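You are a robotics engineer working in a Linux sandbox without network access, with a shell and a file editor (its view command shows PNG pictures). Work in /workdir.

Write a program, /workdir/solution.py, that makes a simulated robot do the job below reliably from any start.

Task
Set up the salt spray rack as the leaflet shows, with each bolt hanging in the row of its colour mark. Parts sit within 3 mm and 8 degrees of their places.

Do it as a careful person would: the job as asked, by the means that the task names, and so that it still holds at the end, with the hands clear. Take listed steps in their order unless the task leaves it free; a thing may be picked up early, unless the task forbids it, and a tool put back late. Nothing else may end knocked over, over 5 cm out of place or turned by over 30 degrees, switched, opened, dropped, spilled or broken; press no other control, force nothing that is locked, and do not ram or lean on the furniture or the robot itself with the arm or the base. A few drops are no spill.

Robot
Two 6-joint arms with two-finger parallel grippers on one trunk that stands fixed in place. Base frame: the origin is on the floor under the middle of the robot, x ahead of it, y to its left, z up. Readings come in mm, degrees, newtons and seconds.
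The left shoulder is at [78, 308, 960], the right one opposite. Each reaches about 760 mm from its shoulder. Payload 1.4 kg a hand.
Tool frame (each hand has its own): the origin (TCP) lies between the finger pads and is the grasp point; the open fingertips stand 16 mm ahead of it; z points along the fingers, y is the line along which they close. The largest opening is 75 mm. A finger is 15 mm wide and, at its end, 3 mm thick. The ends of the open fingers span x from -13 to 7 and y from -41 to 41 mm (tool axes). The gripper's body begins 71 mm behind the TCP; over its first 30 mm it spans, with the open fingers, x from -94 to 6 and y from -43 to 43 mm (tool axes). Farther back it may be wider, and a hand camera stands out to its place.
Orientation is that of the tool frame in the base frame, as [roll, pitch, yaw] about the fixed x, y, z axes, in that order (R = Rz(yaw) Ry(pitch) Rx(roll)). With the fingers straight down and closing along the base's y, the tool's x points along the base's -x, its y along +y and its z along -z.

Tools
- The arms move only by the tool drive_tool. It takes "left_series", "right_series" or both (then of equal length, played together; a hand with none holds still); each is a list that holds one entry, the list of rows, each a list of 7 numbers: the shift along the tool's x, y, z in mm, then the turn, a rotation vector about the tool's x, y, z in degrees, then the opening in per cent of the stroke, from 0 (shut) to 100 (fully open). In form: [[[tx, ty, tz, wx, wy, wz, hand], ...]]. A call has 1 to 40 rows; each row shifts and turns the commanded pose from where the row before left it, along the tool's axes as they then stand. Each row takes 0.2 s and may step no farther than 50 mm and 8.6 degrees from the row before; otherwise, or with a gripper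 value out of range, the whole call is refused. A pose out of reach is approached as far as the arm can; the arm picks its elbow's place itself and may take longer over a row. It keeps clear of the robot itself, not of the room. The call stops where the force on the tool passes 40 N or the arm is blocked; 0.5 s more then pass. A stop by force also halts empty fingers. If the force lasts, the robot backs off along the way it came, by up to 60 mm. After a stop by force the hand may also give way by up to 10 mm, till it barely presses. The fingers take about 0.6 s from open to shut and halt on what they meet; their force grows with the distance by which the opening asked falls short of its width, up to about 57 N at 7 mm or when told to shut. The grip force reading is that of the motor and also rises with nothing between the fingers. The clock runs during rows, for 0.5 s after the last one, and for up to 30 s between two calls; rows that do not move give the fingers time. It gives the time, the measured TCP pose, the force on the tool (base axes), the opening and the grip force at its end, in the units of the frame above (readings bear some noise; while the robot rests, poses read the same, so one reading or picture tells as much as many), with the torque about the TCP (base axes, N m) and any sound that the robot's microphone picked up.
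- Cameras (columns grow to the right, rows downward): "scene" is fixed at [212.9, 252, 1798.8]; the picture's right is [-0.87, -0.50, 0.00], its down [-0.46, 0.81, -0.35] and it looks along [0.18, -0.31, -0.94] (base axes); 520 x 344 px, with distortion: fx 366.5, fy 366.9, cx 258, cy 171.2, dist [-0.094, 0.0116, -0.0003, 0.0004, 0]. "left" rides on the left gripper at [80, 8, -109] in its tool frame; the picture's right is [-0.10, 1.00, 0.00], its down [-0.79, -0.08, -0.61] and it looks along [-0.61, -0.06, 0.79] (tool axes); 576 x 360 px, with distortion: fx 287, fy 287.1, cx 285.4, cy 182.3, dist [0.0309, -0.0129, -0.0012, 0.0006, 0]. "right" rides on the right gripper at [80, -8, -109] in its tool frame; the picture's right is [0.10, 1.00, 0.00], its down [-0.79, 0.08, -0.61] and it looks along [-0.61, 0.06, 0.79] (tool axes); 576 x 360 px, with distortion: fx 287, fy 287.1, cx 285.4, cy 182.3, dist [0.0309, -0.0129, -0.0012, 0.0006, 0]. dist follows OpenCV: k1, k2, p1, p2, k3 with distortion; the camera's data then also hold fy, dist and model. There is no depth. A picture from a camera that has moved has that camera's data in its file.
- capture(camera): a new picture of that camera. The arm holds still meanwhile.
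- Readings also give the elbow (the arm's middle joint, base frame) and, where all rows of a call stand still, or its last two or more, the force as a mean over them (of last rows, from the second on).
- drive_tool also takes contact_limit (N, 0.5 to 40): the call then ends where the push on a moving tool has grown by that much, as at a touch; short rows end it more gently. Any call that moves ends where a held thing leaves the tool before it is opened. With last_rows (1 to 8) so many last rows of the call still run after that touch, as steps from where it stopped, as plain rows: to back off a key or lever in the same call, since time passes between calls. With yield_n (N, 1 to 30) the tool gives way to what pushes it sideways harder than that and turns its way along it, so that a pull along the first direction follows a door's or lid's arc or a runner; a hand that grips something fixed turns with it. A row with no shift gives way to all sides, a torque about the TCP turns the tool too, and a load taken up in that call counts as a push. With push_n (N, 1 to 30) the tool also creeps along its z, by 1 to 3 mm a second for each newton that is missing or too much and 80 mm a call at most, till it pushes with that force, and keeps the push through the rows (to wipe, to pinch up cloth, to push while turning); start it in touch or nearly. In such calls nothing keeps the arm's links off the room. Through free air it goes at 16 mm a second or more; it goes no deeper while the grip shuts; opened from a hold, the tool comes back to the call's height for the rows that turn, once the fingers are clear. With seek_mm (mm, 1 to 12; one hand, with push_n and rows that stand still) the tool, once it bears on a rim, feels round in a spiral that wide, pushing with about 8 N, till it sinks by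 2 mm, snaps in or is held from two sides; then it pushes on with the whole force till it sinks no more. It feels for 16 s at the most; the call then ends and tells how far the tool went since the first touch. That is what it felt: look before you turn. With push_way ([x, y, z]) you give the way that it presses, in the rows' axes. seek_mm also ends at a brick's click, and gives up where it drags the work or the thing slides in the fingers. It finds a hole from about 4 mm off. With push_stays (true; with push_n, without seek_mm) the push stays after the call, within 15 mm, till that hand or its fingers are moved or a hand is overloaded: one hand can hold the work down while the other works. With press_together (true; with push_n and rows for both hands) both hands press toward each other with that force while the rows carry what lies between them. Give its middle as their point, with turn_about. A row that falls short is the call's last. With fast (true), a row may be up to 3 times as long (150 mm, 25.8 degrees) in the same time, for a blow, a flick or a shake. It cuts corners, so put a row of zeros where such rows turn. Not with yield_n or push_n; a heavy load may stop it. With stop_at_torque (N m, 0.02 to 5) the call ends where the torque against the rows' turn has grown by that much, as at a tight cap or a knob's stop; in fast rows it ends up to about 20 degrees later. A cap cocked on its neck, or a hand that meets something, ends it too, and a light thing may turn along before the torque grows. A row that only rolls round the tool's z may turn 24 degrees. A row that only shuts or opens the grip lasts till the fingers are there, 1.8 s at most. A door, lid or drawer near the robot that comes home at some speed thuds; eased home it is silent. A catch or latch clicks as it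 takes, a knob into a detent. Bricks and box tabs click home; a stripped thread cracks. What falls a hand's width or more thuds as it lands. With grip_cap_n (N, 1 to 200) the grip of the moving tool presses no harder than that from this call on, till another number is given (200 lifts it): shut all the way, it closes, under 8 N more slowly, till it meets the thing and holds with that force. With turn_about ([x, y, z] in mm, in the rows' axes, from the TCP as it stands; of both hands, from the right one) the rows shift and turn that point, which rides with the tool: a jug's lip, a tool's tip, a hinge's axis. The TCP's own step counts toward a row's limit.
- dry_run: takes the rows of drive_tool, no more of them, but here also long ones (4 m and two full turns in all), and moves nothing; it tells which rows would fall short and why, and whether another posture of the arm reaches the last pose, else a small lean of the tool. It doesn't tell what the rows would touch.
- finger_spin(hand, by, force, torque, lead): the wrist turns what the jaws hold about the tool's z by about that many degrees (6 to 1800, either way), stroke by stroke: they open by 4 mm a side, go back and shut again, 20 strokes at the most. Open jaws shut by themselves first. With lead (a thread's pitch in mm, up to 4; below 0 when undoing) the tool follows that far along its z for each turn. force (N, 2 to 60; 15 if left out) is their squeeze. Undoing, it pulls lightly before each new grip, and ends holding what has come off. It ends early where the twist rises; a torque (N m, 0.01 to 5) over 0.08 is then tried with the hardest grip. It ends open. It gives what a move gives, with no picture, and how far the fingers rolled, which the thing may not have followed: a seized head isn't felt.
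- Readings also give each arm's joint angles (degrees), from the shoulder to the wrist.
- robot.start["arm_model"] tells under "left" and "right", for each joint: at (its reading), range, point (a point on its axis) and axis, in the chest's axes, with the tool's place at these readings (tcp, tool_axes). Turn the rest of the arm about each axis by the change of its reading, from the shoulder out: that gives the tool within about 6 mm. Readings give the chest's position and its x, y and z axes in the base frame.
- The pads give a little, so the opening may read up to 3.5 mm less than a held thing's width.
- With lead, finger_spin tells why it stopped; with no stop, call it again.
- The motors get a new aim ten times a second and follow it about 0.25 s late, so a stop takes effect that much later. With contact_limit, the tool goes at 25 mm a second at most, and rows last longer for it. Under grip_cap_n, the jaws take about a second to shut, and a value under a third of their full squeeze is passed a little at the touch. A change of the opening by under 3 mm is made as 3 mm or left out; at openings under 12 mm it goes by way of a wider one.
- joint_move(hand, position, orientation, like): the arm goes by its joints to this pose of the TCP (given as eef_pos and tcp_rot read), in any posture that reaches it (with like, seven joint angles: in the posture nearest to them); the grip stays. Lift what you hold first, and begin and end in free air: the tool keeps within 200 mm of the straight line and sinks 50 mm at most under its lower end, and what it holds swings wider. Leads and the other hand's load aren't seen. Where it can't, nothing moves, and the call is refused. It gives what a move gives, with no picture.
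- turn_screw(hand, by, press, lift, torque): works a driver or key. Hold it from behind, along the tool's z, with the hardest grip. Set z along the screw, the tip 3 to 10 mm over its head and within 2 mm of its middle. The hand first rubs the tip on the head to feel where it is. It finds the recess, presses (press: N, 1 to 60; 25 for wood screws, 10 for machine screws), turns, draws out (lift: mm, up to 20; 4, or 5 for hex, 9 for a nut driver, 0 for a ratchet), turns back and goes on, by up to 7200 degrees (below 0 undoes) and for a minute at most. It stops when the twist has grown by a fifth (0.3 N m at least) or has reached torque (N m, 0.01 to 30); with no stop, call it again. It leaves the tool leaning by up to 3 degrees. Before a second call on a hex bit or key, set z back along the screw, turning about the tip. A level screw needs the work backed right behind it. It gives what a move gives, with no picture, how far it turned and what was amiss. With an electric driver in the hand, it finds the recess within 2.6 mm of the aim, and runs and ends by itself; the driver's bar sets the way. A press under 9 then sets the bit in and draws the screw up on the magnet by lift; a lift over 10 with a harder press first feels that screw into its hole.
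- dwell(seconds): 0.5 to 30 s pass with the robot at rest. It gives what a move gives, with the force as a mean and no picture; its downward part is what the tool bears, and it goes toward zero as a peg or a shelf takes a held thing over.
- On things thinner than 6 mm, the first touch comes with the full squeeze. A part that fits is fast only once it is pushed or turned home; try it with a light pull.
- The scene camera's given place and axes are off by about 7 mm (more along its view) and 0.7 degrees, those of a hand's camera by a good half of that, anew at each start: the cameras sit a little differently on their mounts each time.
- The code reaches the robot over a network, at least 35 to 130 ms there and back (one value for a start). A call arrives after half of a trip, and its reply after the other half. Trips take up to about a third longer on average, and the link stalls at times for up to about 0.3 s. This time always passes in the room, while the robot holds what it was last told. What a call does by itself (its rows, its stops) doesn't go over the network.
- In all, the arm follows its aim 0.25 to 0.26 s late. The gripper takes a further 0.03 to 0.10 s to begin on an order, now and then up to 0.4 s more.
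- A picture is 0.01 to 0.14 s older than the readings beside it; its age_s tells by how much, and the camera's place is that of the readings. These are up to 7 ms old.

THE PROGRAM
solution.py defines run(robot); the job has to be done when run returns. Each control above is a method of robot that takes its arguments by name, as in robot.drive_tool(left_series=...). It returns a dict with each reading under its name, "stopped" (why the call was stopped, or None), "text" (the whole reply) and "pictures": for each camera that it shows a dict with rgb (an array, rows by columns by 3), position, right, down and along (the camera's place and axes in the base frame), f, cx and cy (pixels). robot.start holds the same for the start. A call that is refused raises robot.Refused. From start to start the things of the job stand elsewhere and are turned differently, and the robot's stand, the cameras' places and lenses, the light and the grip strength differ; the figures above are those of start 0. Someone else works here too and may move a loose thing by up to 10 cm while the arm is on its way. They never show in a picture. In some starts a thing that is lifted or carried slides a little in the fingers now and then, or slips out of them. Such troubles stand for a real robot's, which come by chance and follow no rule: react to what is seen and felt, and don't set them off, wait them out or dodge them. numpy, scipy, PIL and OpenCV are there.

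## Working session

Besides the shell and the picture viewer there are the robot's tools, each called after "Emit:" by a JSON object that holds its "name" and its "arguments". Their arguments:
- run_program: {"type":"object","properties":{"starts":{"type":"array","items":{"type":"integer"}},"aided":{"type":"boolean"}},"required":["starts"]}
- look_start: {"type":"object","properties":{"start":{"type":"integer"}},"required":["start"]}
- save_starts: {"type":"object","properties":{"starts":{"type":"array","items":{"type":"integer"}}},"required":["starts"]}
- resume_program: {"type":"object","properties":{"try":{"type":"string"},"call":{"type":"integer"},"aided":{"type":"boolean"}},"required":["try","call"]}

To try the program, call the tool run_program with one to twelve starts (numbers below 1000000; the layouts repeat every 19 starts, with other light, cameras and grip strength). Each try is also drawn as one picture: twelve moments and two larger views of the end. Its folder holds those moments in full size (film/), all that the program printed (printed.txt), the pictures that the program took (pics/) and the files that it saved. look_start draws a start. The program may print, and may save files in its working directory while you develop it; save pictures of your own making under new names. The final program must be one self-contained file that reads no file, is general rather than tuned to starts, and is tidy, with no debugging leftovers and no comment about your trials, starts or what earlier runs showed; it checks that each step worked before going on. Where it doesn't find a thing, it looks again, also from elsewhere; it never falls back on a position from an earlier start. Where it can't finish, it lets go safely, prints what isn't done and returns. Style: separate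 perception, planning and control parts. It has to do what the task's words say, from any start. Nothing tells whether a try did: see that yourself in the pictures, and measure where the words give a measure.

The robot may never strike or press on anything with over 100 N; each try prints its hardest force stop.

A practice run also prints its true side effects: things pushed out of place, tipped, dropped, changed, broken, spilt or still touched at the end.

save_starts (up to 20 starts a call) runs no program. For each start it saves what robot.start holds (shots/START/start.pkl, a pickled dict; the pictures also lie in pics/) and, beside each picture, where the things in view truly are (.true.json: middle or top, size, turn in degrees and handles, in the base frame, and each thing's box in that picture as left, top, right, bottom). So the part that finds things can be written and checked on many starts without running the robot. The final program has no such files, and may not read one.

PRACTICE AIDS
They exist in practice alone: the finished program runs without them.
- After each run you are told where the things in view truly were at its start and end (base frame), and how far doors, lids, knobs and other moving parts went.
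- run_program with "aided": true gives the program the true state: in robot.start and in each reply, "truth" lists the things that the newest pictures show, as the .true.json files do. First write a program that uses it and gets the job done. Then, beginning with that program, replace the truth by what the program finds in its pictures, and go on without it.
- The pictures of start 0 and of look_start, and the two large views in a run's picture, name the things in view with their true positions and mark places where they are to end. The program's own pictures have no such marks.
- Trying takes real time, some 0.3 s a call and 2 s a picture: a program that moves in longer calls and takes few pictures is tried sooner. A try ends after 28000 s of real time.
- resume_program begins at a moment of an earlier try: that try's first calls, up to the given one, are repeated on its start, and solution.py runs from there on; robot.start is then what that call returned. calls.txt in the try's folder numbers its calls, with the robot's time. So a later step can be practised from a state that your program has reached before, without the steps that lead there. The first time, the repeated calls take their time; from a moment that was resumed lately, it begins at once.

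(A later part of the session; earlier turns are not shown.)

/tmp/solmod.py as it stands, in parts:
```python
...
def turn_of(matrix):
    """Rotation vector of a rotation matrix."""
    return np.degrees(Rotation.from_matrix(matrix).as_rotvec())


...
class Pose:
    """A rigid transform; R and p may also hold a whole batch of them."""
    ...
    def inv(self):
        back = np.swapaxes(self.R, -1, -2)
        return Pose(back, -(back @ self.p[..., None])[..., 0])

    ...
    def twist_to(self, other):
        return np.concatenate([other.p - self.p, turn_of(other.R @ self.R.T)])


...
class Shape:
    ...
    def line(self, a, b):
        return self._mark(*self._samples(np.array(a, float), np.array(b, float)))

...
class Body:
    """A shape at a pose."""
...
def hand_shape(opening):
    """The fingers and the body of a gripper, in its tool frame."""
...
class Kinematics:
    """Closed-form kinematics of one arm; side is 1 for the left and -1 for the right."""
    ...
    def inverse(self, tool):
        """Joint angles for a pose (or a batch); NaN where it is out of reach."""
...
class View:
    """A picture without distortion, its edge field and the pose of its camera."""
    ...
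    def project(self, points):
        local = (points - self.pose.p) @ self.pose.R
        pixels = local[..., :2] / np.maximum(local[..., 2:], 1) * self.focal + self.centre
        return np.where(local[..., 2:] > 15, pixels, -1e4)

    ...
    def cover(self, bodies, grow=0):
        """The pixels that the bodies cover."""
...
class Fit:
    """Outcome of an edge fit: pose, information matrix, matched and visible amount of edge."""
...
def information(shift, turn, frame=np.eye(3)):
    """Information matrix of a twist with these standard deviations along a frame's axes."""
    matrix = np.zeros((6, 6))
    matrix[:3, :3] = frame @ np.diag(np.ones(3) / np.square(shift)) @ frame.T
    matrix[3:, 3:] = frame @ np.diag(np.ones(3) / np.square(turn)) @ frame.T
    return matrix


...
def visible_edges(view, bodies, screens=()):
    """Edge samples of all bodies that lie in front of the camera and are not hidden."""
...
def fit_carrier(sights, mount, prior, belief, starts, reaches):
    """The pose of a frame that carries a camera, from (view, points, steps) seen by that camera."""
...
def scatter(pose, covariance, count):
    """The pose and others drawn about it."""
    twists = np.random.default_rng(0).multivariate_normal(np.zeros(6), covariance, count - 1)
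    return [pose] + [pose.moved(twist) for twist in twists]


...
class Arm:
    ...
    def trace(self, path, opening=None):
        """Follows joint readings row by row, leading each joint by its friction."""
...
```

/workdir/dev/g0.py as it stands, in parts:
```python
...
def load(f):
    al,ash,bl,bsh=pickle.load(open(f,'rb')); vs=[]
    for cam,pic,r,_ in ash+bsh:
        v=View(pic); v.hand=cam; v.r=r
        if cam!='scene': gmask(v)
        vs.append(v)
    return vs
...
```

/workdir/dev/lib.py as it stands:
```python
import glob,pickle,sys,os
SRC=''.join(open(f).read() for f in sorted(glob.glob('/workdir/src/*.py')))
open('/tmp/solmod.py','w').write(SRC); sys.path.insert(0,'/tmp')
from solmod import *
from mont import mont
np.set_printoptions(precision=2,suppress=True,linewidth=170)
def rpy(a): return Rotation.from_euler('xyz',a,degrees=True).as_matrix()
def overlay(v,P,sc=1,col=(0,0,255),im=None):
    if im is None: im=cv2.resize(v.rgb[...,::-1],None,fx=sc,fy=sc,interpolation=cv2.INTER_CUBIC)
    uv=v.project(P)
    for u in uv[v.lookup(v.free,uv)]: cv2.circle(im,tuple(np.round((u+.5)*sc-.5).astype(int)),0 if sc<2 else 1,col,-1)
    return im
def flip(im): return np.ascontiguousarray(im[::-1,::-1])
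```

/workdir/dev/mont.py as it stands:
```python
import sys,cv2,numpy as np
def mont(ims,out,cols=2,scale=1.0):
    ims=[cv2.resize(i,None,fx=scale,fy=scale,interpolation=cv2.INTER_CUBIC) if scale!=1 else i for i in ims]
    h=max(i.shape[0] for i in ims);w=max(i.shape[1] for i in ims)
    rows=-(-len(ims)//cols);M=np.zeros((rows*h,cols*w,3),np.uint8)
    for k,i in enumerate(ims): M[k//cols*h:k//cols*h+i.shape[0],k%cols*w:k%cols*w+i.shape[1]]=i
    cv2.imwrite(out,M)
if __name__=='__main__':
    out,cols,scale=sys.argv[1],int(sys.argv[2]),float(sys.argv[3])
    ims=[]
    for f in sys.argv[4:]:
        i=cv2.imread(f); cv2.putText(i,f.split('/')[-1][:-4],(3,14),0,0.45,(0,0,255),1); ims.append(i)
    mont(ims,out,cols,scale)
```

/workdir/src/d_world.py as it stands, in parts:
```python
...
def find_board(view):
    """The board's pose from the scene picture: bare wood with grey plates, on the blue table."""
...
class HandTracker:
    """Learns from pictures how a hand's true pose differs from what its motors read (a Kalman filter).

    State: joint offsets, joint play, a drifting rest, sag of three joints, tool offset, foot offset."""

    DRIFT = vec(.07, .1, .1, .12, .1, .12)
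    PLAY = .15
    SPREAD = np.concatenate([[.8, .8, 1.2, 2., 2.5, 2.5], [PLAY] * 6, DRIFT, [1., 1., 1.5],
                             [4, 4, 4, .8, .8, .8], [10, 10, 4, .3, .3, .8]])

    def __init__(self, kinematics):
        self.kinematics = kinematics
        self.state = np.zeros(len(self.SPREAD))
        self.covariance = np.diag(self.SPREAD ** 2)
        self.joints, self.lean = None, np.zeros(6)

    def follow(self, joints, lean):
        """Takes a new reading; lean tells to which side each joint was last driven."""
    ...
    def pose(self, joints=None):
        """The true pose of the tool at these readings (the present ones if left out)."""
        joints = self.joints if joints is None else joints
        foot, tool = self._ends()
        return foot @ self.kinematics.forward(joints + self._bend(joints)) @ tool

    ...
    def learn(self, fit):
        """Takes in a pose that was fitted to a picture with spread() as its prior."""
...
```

View /workdir/v/a.png

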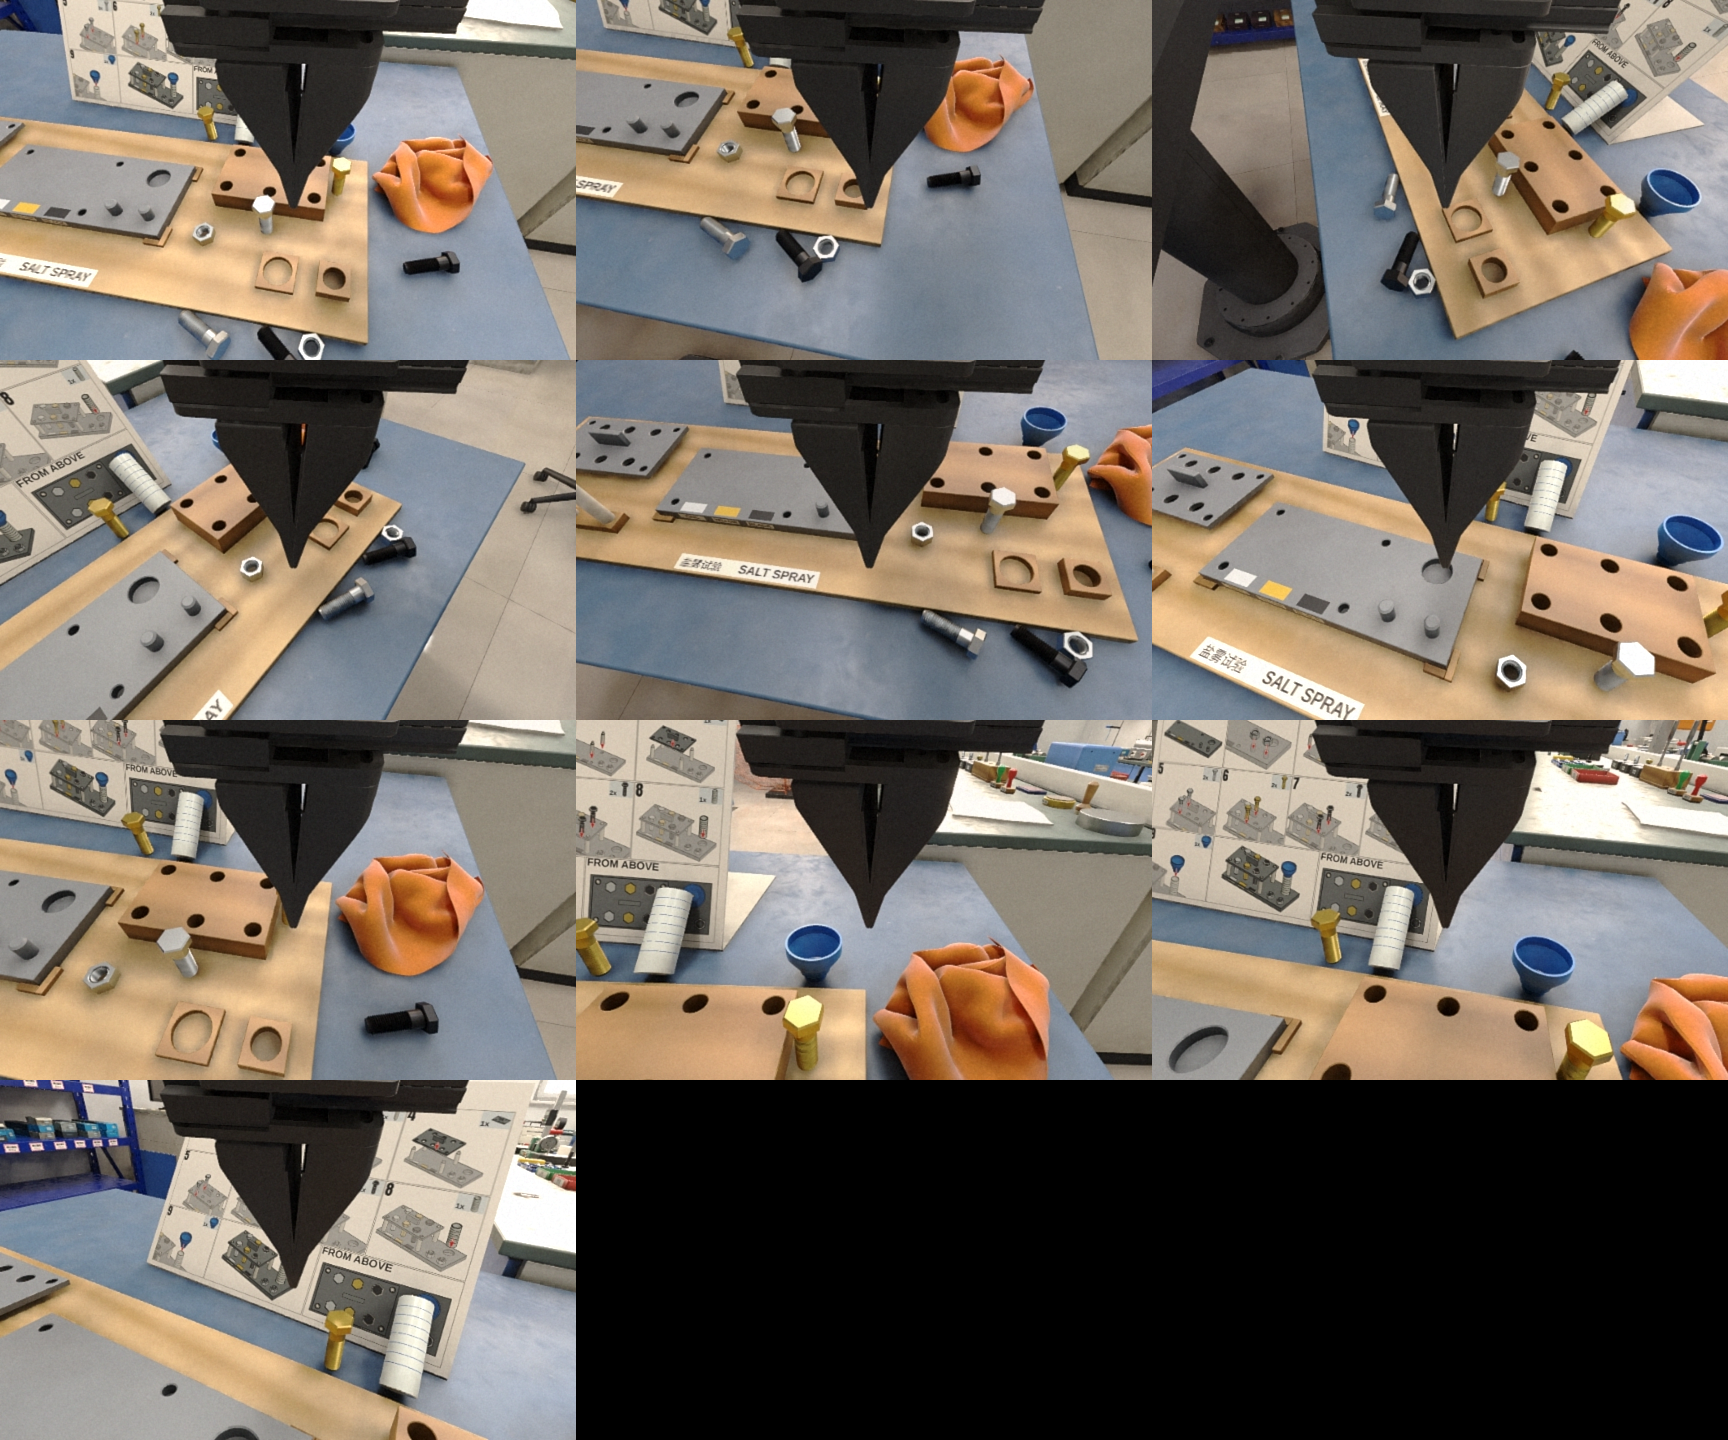

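```bash
cd /workdir && cat dev/g3.py; cat > dev/s1.py <<'E'
from lib import *
for s in sorted(glob.glob('runs/006*')):
    bp,shots=pickle.load(open(s+'/ex.pkl','rb'))
    print(s,[k for k in shots[1]['pic']])
    for x in shots[1:4]:
        v=View(x['pic']); r=x['reply']; T=Pose(rpy(r['right_tcp_rot']),r['right_eef_pos'])
        m=T.inv()@v.pose
        print(m.p,turn_of(m.R),x['pic']['age_s'],r['right_opening'],v.grain)
E
python dev/s1.py
```

```text
from lib import *
groups=[]
for s in range(19):
    d=pickle.load(open(f'../shots/{s}/start.pkl','rb'))
    for h in ('left','right'): groups.append((h,[(View(d['pictures'][h]),d[h+'_opening'])],Pose(rpy(d[h+'_tcp_rot']),d[h+'_eef_pos'])))
al,ash,bl,bsh=pickle.load(open('../runs/005_start0/ex.pkl','rb'))
groups[1][1].extend([(View(s[1]),s[2]['right_opening']) for s in ash[:4]])
nom={h:Pose((groups[i][2].inv()@groups[i][1][0][0].pose).R,(80,8 if i==0 else -8,-109)) for i,h in enumerate(('left','right'))}
print([n.R.T.round(3) for n in nom.values()])
f=dict(FINGER); keys=[k for k in f if k not in('root','tip')]; bel=information(4,.4); M=[nom[g[0]] for g in groups]
for it in range(7):
    H=np.eye(len(keys))*.01;b=np.zeros(len(keys)); sh=[]
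    for gi,(h,vs,_) in enumerate(groups):
        S=[(v,hand_shape(o,f).points,hand_shape(o,f).tangents) for v,o in vs]
        fit=fit_carrier(S,Pose(),nom[h],bel,scatter(nom[h],np.linalg.inv(bel),12) if it<2 else [M[gi]],(4,3,2,2)); M[gi]=fit.pose; sh.append(fit.share)
        AA=[];BB=[];WW=[];OO=[]
        for (v,P,T),(_,o) in zip(S,vs):
            off,J,w,full=matches(v,P,T,3,fit.pose.p); cols=[]
            for k in keys:
                for e in (1e-4,-1e-4):
                    g=dict(f); g[k]+=e; Q=hand_shape(o,g).points
                    if len(Q)==len(P): break
                cols.append(((Q-P)/e*J[:,:3]).sum(1))
            AA.append(-J);BB.append(np.column_stack(cols));WW.append(w/(1+off**2));OO.append(off)
        A,B,w,off=map(np.concatenate,(AA,BB,WW,OO))
        Ai=np.linalg.inv(A.T@(A*w[:,None])+bel); C=A.T@(B*w[:,None])
        H+=B.T@(B*w[:,None])-C.T@Ai@C; b+=B.T@(w*off)-C.T@Ai@(A.T@(w*off)+bel@fit.pose.twist_to(nom[h]))
    for k,d in zip(keys,np.linalg.solve(H,b)): f[k]+=d
    E=np.array([nom[g[0]].twist_to(m) for g,m in zip(groups,M)])
    print(np.mean(sh).round(2),np.min(sh).round(2),{k:round(float(v),3) for k,v in f.items()},E.mean(0),E.std(0))
ims=[]
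for gi,k in ((1,0),(1,4),(0,0),(4,0),(5,0),(12,0)):
    v,o=groups[gi][1][k]; s=hand_shape(o,f); im=v.rgb[...,::-1].copy(); m=v.cover([Body(s,Pose())],2); im[m]=im[m]//2+np.uint8([0,70,0]); ims.append(overlay(v,s.points,1,im=im)[110:])
mont(ims,'../v/a.png',2,1.4)
runs/006_start19 ['position', 'right', 'down', 'along', 'f', 'cx', 'cy', 'fy', 'dist', 'model', 'age_s', 'rgb']
[  80.39   -7.62 -108.79] [-30.65 -27.83  80.98] 0.022 0.0 1.2036534547805786
[  80.45   -7.6  -108.88] [-30.55 -27.77  81.02] 0.045 0.0 1.0773506164550781
[  79.69   -7.84 -109.14] [-30.49 -27.82  80.97] 0.046 0.0 1.1657382249832153
runs/006_start22 ['position', 'right', 'down', 'along', 'f', 'cx', 'cy', 'fy', 'dist', 'model', 'age_s', 'rgb']
[  79.74   -7.94 -108.4 ] [-30.51 -27.75  81.15] 0.02 0.0 1.1380467414855957
[  79.73   -7.54 -108.34] [-30.5  -27.8   81.14] 0.048 0.0 1.013018012046814
[  79.56   -8.   -108.65] [-30.49 -27.68  81.17] 0.035 0.0 1.1127721071243286
runs/006_start25 ['position', 'right', 'down', 'along', 'f', 'cx', 'cy', 'fy', 'dist', 'model', 'age_s', 'rgb']
[  79.63   -7.92 -108.4 ] [-30.57 -27.77  81.05] 0.019 0.0 1.0
[  80.     -7.78 -108.53] [-30.62 -27.77  81.01] 0.037 0.0 1.0
[  79.43   -8.03 -108.71] [-30.52 -27.72  81.08] 0.03 0.0 1.0
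runs/006_start33 ['position', 'right', 'down', 'along', 'f', 'cx', 'cy', 'fy', 'dist', 'model', 'age_s', 'rgb']
[  80.34   -7.81 -109.06] [-30.62 -27.65  81.1 ] 0.038 0.0 1.2398723363876343
[  80.49   -7.58 -108.52] [-30.56 -27.56  81.19] 0.032 0.0 1.2310264110565186
[  80.23   -7.26 -108.33] [-30.62 -27.76  81.13] 0.018 0.0 1.3886661529541016
```

```bash
cd /workdir && python - <<'E'
import re
p='src/d_world.py'; s=open(p).read()
s=s.replace("[4, 4, 4, .8, .8, .8], [10, 10, 4, .3, .3, .8]])","[4, 4, 4, .8, .8, .8], [16, 16, 4, .3, .3, 1.2]])")
s+='''

class HandCamera:
    """The camera on a hand: finds its mount from the fingers, and its pose from the fixtures."""

    def __init__(self, tracker):
        self.tracker, self.mount = tracker, None

    def calibrate(self, shots, reading):
        """shots are (picture, opening) pairs taken with the tool's pose read as reading."""
        views = [View(picture) for picture, _ in shots]
        nominal = Pose((reading.inv() @ views[0].pose).R, (80, 8 * self.tracker.kinematics.side, -109))
        hands = [hand_shape(opening) for _, opening in shots]
        belief = information(4, .4)
        self.mount = fit_carrier([(view, hand.points, hand.tangents) for view, hand in zip(views, hands)], Pose(),
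                                 nominal, belief, scatter(nominal, np.linalg.inv(belief), 16), (4, 3, 2, 2)).pose

    def locate(self, picture, opening, landmarks, screens):
        """The view with its true pose and without the hand's pixels; None if it can't be placed."""
        view = View(picture)
        view.pose = self.mount
        view.free &= ~view.cover([Body(hand_shape(opening), Pose())], 3)
        prior, spread = self.tracker.pose(), self.tracker.spread()
        doubt = np.sqrt(np.trace(spread[:3, :3])) + 5 * np.sqrt(np.trace(spread[3:, 3:]))
        for widen, count in ((1, 1 if doubt < 6 else 40), (9, 40)):
            fit = Fit(prior, None, 0, 0)
            for starts in (scatter(prior, widen * spread, count), None):
                view.pose = fit.pose @ self.mount
                fit = fit_carrier([(view, *visible_edges(view, landmarks, screens))], self.mount, prior,
                                  np.linalg.inv(widen * spread), starts or [fit.pose], (6, 4, 3) if starts else (2, 2))
            view.fit = fit
            if fit.share > .3:
                self.tracker.learn(fit)
                return view
        return None
'''
open(p,'w').write(s)
E
cat > dev/surv.py <<'E'
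from lib import *
import time
def load(s,verbose=False):
    bp,shots=pickle.load(open(s+'/ex.pkl','rb'))
    board=find_board(View(shots[0]['pic']))
    K=Kinematics(-1); tr=HandTracker(K); cam=HandCamera(tr)
    rd=lambda x:Pose(rpy(x['reply']['right_tcp_rot']),x['reply']['right_eef_pos'])
    cam.calibrate([(x['pic'],x['reply']['right_opening']) for x in shots[1:5]],rd(shots[1]))
    fx=[Body(f(),board) for f in (table_shape,board_shape,base_shape)]
    views=[]
    for x in shots[1:]:
        t=time.time(); tr.follow(K.inverse(rd(x)),x['lean']); pr=tr.pose()
        v=cam.locate(x['pic'],x['reply']['right_opening'],fx,[])
        if v is None: print('lost'); continue
        if verbose: print(round(v.fit.share,2),round(v.fit.visible),pr.twist_to(v.fit.pose),tr.pose().twist_to(v.fit.pose),round(time.time()-t,2))
        views.append(v)
    if verbose: print(cam.mount.p,tr.state)
    truth={}
    for x in shots:
        for t in x['truth']: truth[(t['name'],tuple(t['centre']))]=t
    truth=list(truth.values())
    tb=[t for t in truth if t['name'].endswith('base') or t['name'].endswith('board')][0]['centre']
    W=board@Pose(None,(-tb[0],-tb[1],0))
    return board,fx,views,truth,W,shots
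if __name__=='__main__':
    for s in sys.argv[1:]:
        board,fx,views,truth,W,shots=load(s,True)
    mont([flip(overlay(v,visible_edges(v,fx)[0])) for v in views[:9]],'v/a.png',3,1)
E
python dev/surv.py runs/006_start{19,22,33,25}
```

```text
0.58 759 [13.6  20.77 -4.44  3.03 -2.29  6.74] [-0.    0.    0.01  0.   -0.   -0.  ] 0.22
0.59 525 [ 0.31  3.88 -2.68  0.68 -0.16  0.37] [ 0.01 -0.    0.    0.   -0.    0.  ] 0.21
0.68 442 [-4.16  1.49  2.59 -0.22  0.49 -0.21] [-0.01 -0.    0.01 -0.    0.    0.  ] 0.2
0.63 480 [ 1.27 -0.63 -0.94 -0.17  0.54  0.22] [ 0. -0.  0.  0.  0. -0.] 0.19
0.64 688 [ 1.21 -0.67  0.42 -0.35 -0.2  -0.14] [ 0. -0.  0. -0. -0.  0.] 0.05
0.62 778 [ 0.97 -0.97 -0.57 -0.39  0.07 -0.02] [ 0.01  0.    0.01 -0.    0.    0.  ] 0.05
0.61 518 [-0.85 -0.94 -0.69  0.23  0.33  0.05] [ 0.02 -0.01  0.01  0.    0.    0.  ] 0.04
0.58 173 [ 1.87  0.22 -0.03  0.16 -0.    0.18] [ 0. -0. -0.  0. -0.  0.] 0.04
0.56 269 [-0.75 -0.5   0.48  0.    0.1  -0.09] [-0. -0.  0.  0.  0.  0.] 0.04
0.65 307 [-0.34  0.7   0.79 -0.02 -0.08 -0.04] [ 0.  0.  0. -0.  0. -0.] 0.04
[  87.92   -7.29 -120.83] [ 0.77  0.91  0.38 -1.   -2.8  -5.29 -0.12  0.03  0.13  0.09 -0.05 -0.08  0.02 -0.04 -0.01  0.05  0.01  0.04  0.42 -0.25  1.52 -6.22  1.98  2.8  -0.32 -0.65 -0.23  1.21
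  8.09  0.22  0.06 -0.94  0.52]
0.61 597 [-13.28 -19.34  -7.91   0.16  -5.54  -1.41] [-0.02 -0.    0.   -0.    0.   -0.  ] 0.22
0.59 456 [-0.04  3.07  0.42 -0.16  0.05 -0.01] [-0.01  0.03 -0.    0.   -0.   -0.  ] 0.19
0.69 376 [-5.63  8.32  1.81 -0.61  0.17 -0.06] [-0.   -0.01  0.01  0.    0.   -0.  ] 0.2
0.64 426 [-1.76  0.32 -0.78 -0.07 -0.14  0.09] [ 0.   -0.01  0.   -0.   -0.    0.  ] 0.22
0.59 674 [-0.86  1.09 -0.02 -0.45 -0.35  0.18] [ 0.01 -0.02 -0.03 -0.01 -0.    0.  ] 0.05
0.64 795 [-1.24  1.64 -0.93 -0.2  -0.02 -0.08] [-0.    0.   -0.01  0.   -0.    0.  ] 0.05
0.65 448 [-0.74  0.58 -1.85  0.32  0.4   0.11] [ 0.02 -0.02  0.    0.    0.   -0.  ] 0.04
0.62 185 [-0.12  0.35 -0.83  0.2   0.06  0.08] [ 0.01 -0.01 -0.    0.   -0.   -0.  ] 0.04
0.61 346 [ 0.45  0.16  0.42  0.19 -0.04 -0.02] [-0.  0.  0. -0. -0. -0.] 0.04
0.64 326 [ 0.66  0.58  0.46 -0.13 -0.01 -0.16] [ 0.    0.   -0.01 -0.   -0.    0.  ] 0.04
[  83.81   -7.68 -113.51] [  0.25   0.99  -0.17  -4.81  -1.39   0.89  -0.15  -0.03  -0.02  -0.12  -0.05  -0.08   0.02   0.    -0.03   0.01   0.03   0.1    0.47  -0.08  -0.09  -8.44   0.75   5.61
  -0.25  -0.42  -0.   -41.32 -10.42  -0.12   0.08  -0.94  -0.89]
0.6 732 [ 7.85  7.91 -4.04  0.07 -4.14  3.5 ] [-0.01  0.    0.   -0.   -0.   -0.  ] 0.22
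0.61 508 [-0.27  2.6  -1.05  0.49 -0.06  0.32] [ 0.01  0.    0.02  0.   -0.   -0.  ] 0.21
0.66 432 [-3.16  6.3   2.07 -0.71 -0.35 -0.36] [ 0.  0. -0.  0. -0. -0.] 0.2
0.68 491 [ 1.26  0.22 -1.19 -0.33 -0.09  0.11] [-0.  0.  0.  0.  0. -0.] 0.19
0.63 715 [ 1.12  0.48 -0.35 -0.19 -0.29 -0.09] [ 0.  0. -0. -0. -0.  0.] 0.04
0.65 769 [-0.47 -1.2  -1.61 -0.39  0.28 -0.01] [ 0. -0.  0.  0.  0.  0.] 0.04
0.67 507 [ 0.54 -0.38 -0.32  0.15  0.08  0.14] [ 0.   -0.01  0.    0.    0.   -0.  ] 0.04
0.51 175 [ 0.37 -0.05 -0.37  0.05 -0.16  0.16] [-0. -0. -0.  0. -0. -0.] 0.04
0.59 260 [ 0.41 -0.15  1.    0.11 -0.09 -0.11] [ 0.  0.  0. -0.  0. -0.] 0.04
0.64 239 [ 0.74 -0.03  0.45 -0.18 -0.02 -0.08] [ 0.  0.  0. -0. -0.  0.] 0.04
[  86.89   -8.03 -115.2 ] [ -0.09   0.96  -0.84  -2.7   -0.57  -3.48  -0.14  -0.02   0.01  -0.03  -0.07  -0.07  -0.01  -0.01  -0.02  -0.01   0.06   0.01   0.45   0.06   0.61  -7.07  -0.33   4.03
  -0.02  -0.58  -0.28 -14.05  12.61  -1.99  -0.08  -0.88  -0.09]
0.55 632 [  2.38 -10.57 -11.81   2.71   0.97   1.15] [ 0. -0.  0. -0.  0. -0.] 0.21
0.58 466 [ 2.29  4.3  -2.52  0.71 -0.3   0.39] [ 0.03 -0.   -0.01  0.   -0.    0.  ] 0.21
0.63 383 [-5.66  4.66  2.22 -0.35  0.47 -0.13] [-0.01  0.    0.01  0.   -0.   -0.  ] 0.2
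0.56 409 [ 2.3  -3.17 -1.09 -0.5   0.31  0.16] [ 0.01  0.   -0.    0.   -0.   -0.  ] 0.22
0.57 644 [ 0.16 -1.46  0.97 -0.74 -0.33  0.15] [-0.  0.  0. -0.  0. -0.] 0.04
0.55 782 [-0.12 -0.09  1.12 -0.23 -0.04 -0.03] [ 0.  0.  0.  0.  0. -0.] 0.04
0.59 490 [-1.36 -0.15 -0.04  0.26  0.24  0.03] [-0.   -0.01  0.   -0.    0.    0.  ] 0.04
0.52 176 [ 1.13 -0.37  0.19  0.11 -0.09  0.06] [ 0. -0.  0.  0.  0.  0.] 0.04
0.59 340 [-0.33 -0.56 -0.47 -0.05  0.15 -0.02] [ 0. -0.  0. -0.  0. -0.] 0.04
0.61 328 [ 1.36  0.94  0.12 -0.14 -0.03 -0.07] [-0.    0.01  0.   -0.   -0.   -0.  ] 0.04
[  83.61   -5.69 -112.47] [ -0.     1.16   0.93   1.52  -0.88  -1.43  -0.16  -0.01   0.04  -0.01  -0.11  -0.05   0.04   0.03  -0.04  -0.04   0.06   0.06   0.48  -0.19   0.99 -10.33   2.07   6.79
  -0.19  -0.29  -0.11   1.36 -16.68  -2.06  -0.01  -1.3   -0.2 ]
```

View /workdir/v/a.png

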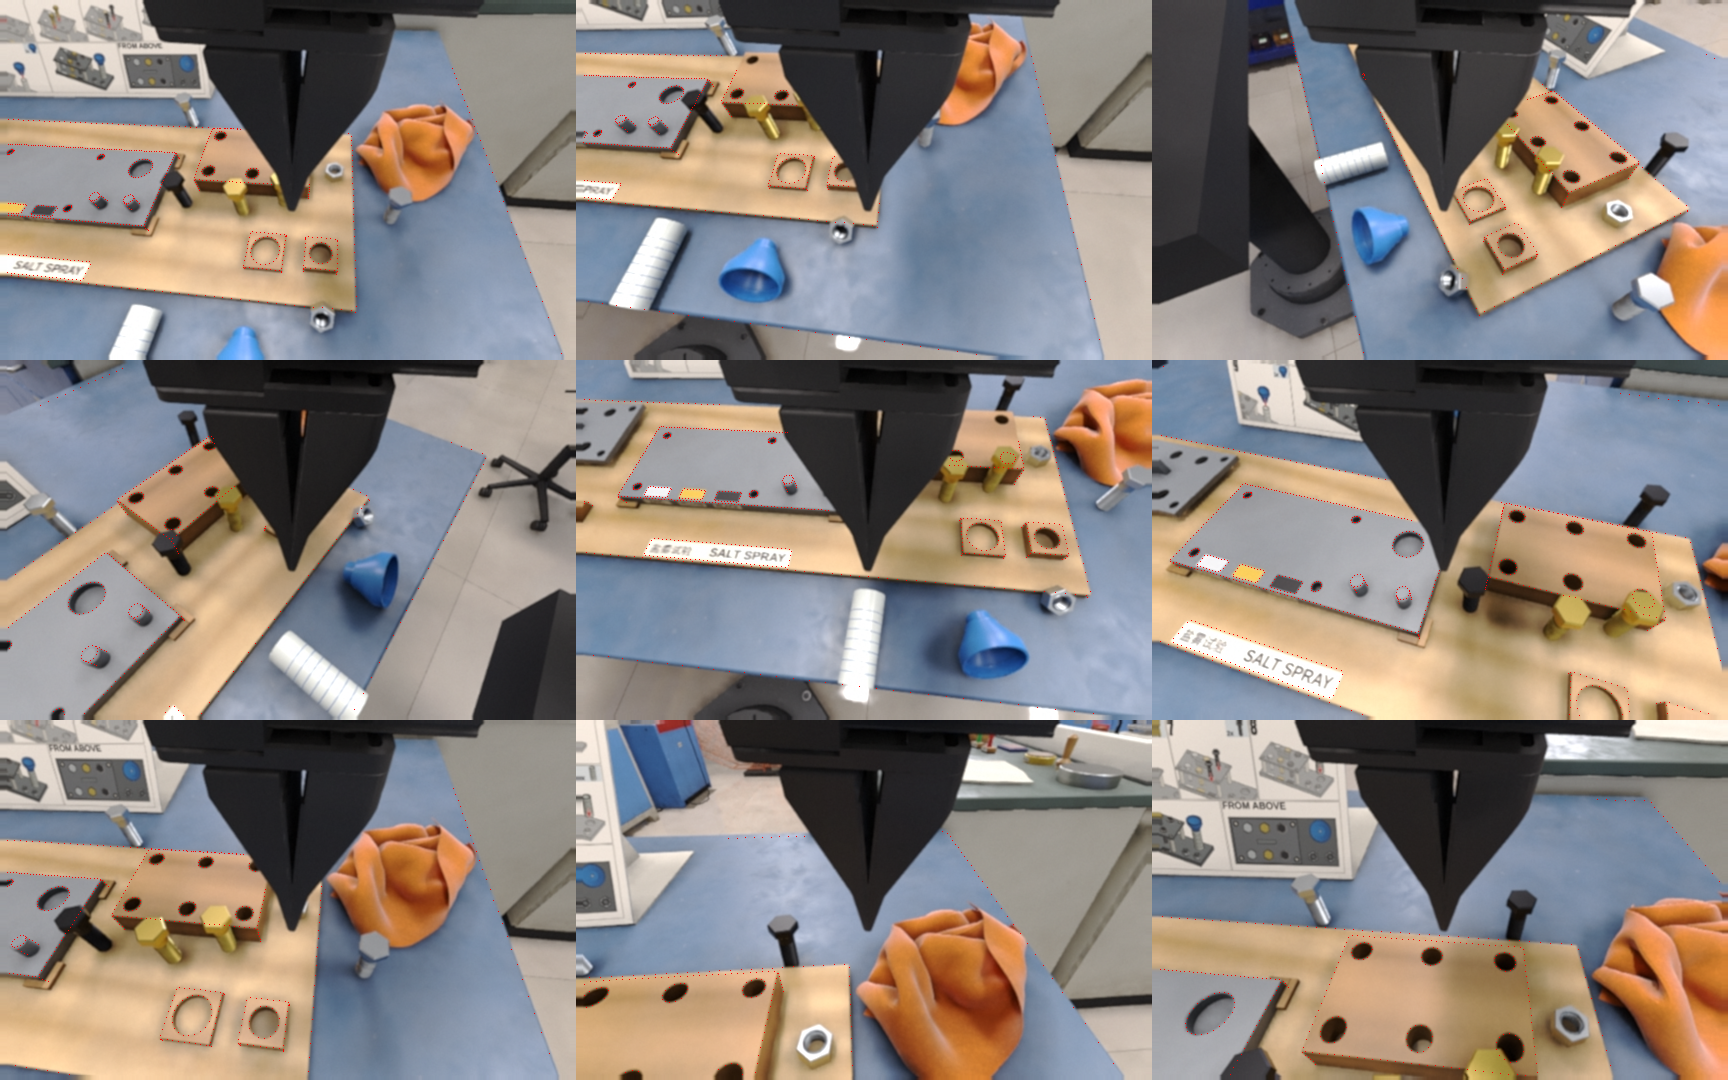

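```bash
cd /workdir
cat > dev/s2.py <<'E'
from surv import *
out=[]
for s in sys.argv[1:]:
    board,fx,views,truth,W,shots=load(s)
    # orthophoto around the base, for the unmodelled details
    for z,vi in ((752,5),(758,5)):
        v=views[vi]
        xs,ys=np.meshgrid(np.arange(90,-135,-.5),np.arange(200,-200,-.5),indexing='ij')
        uv=v.project(board(np.dstack([xs,ys,0*xs+z]).reshape(-1,3))).reshape(xs.shape+(2,)).astype(np.float32)
        im=cv2.remap(v.rgb[...,::-1],uv,None,cv2.INTER_CUBIC)
        for g in range(-200,200,20): cv2.line(im,((200-g)*2,0),((200-g)*2,8),(0,0,255))
        for g in range(-120,90,20): cv2.line(im,(0,(90-g)*2),(8,(90-g)*2),(0,0,255)); cv2.putText(im,str(g),(10,(90-g)*2+4),0,.35,(0,0,255))
        for g in range(-200,200,40): cv2.putText(im,str(g),((200-g)*2-10,20),0,.35,(0,0,255))
        out.append(im)
mont(out,'v/a.png',2,1)
E
python dev/s2.py runs/006_start33
```

```text
(no output)
```

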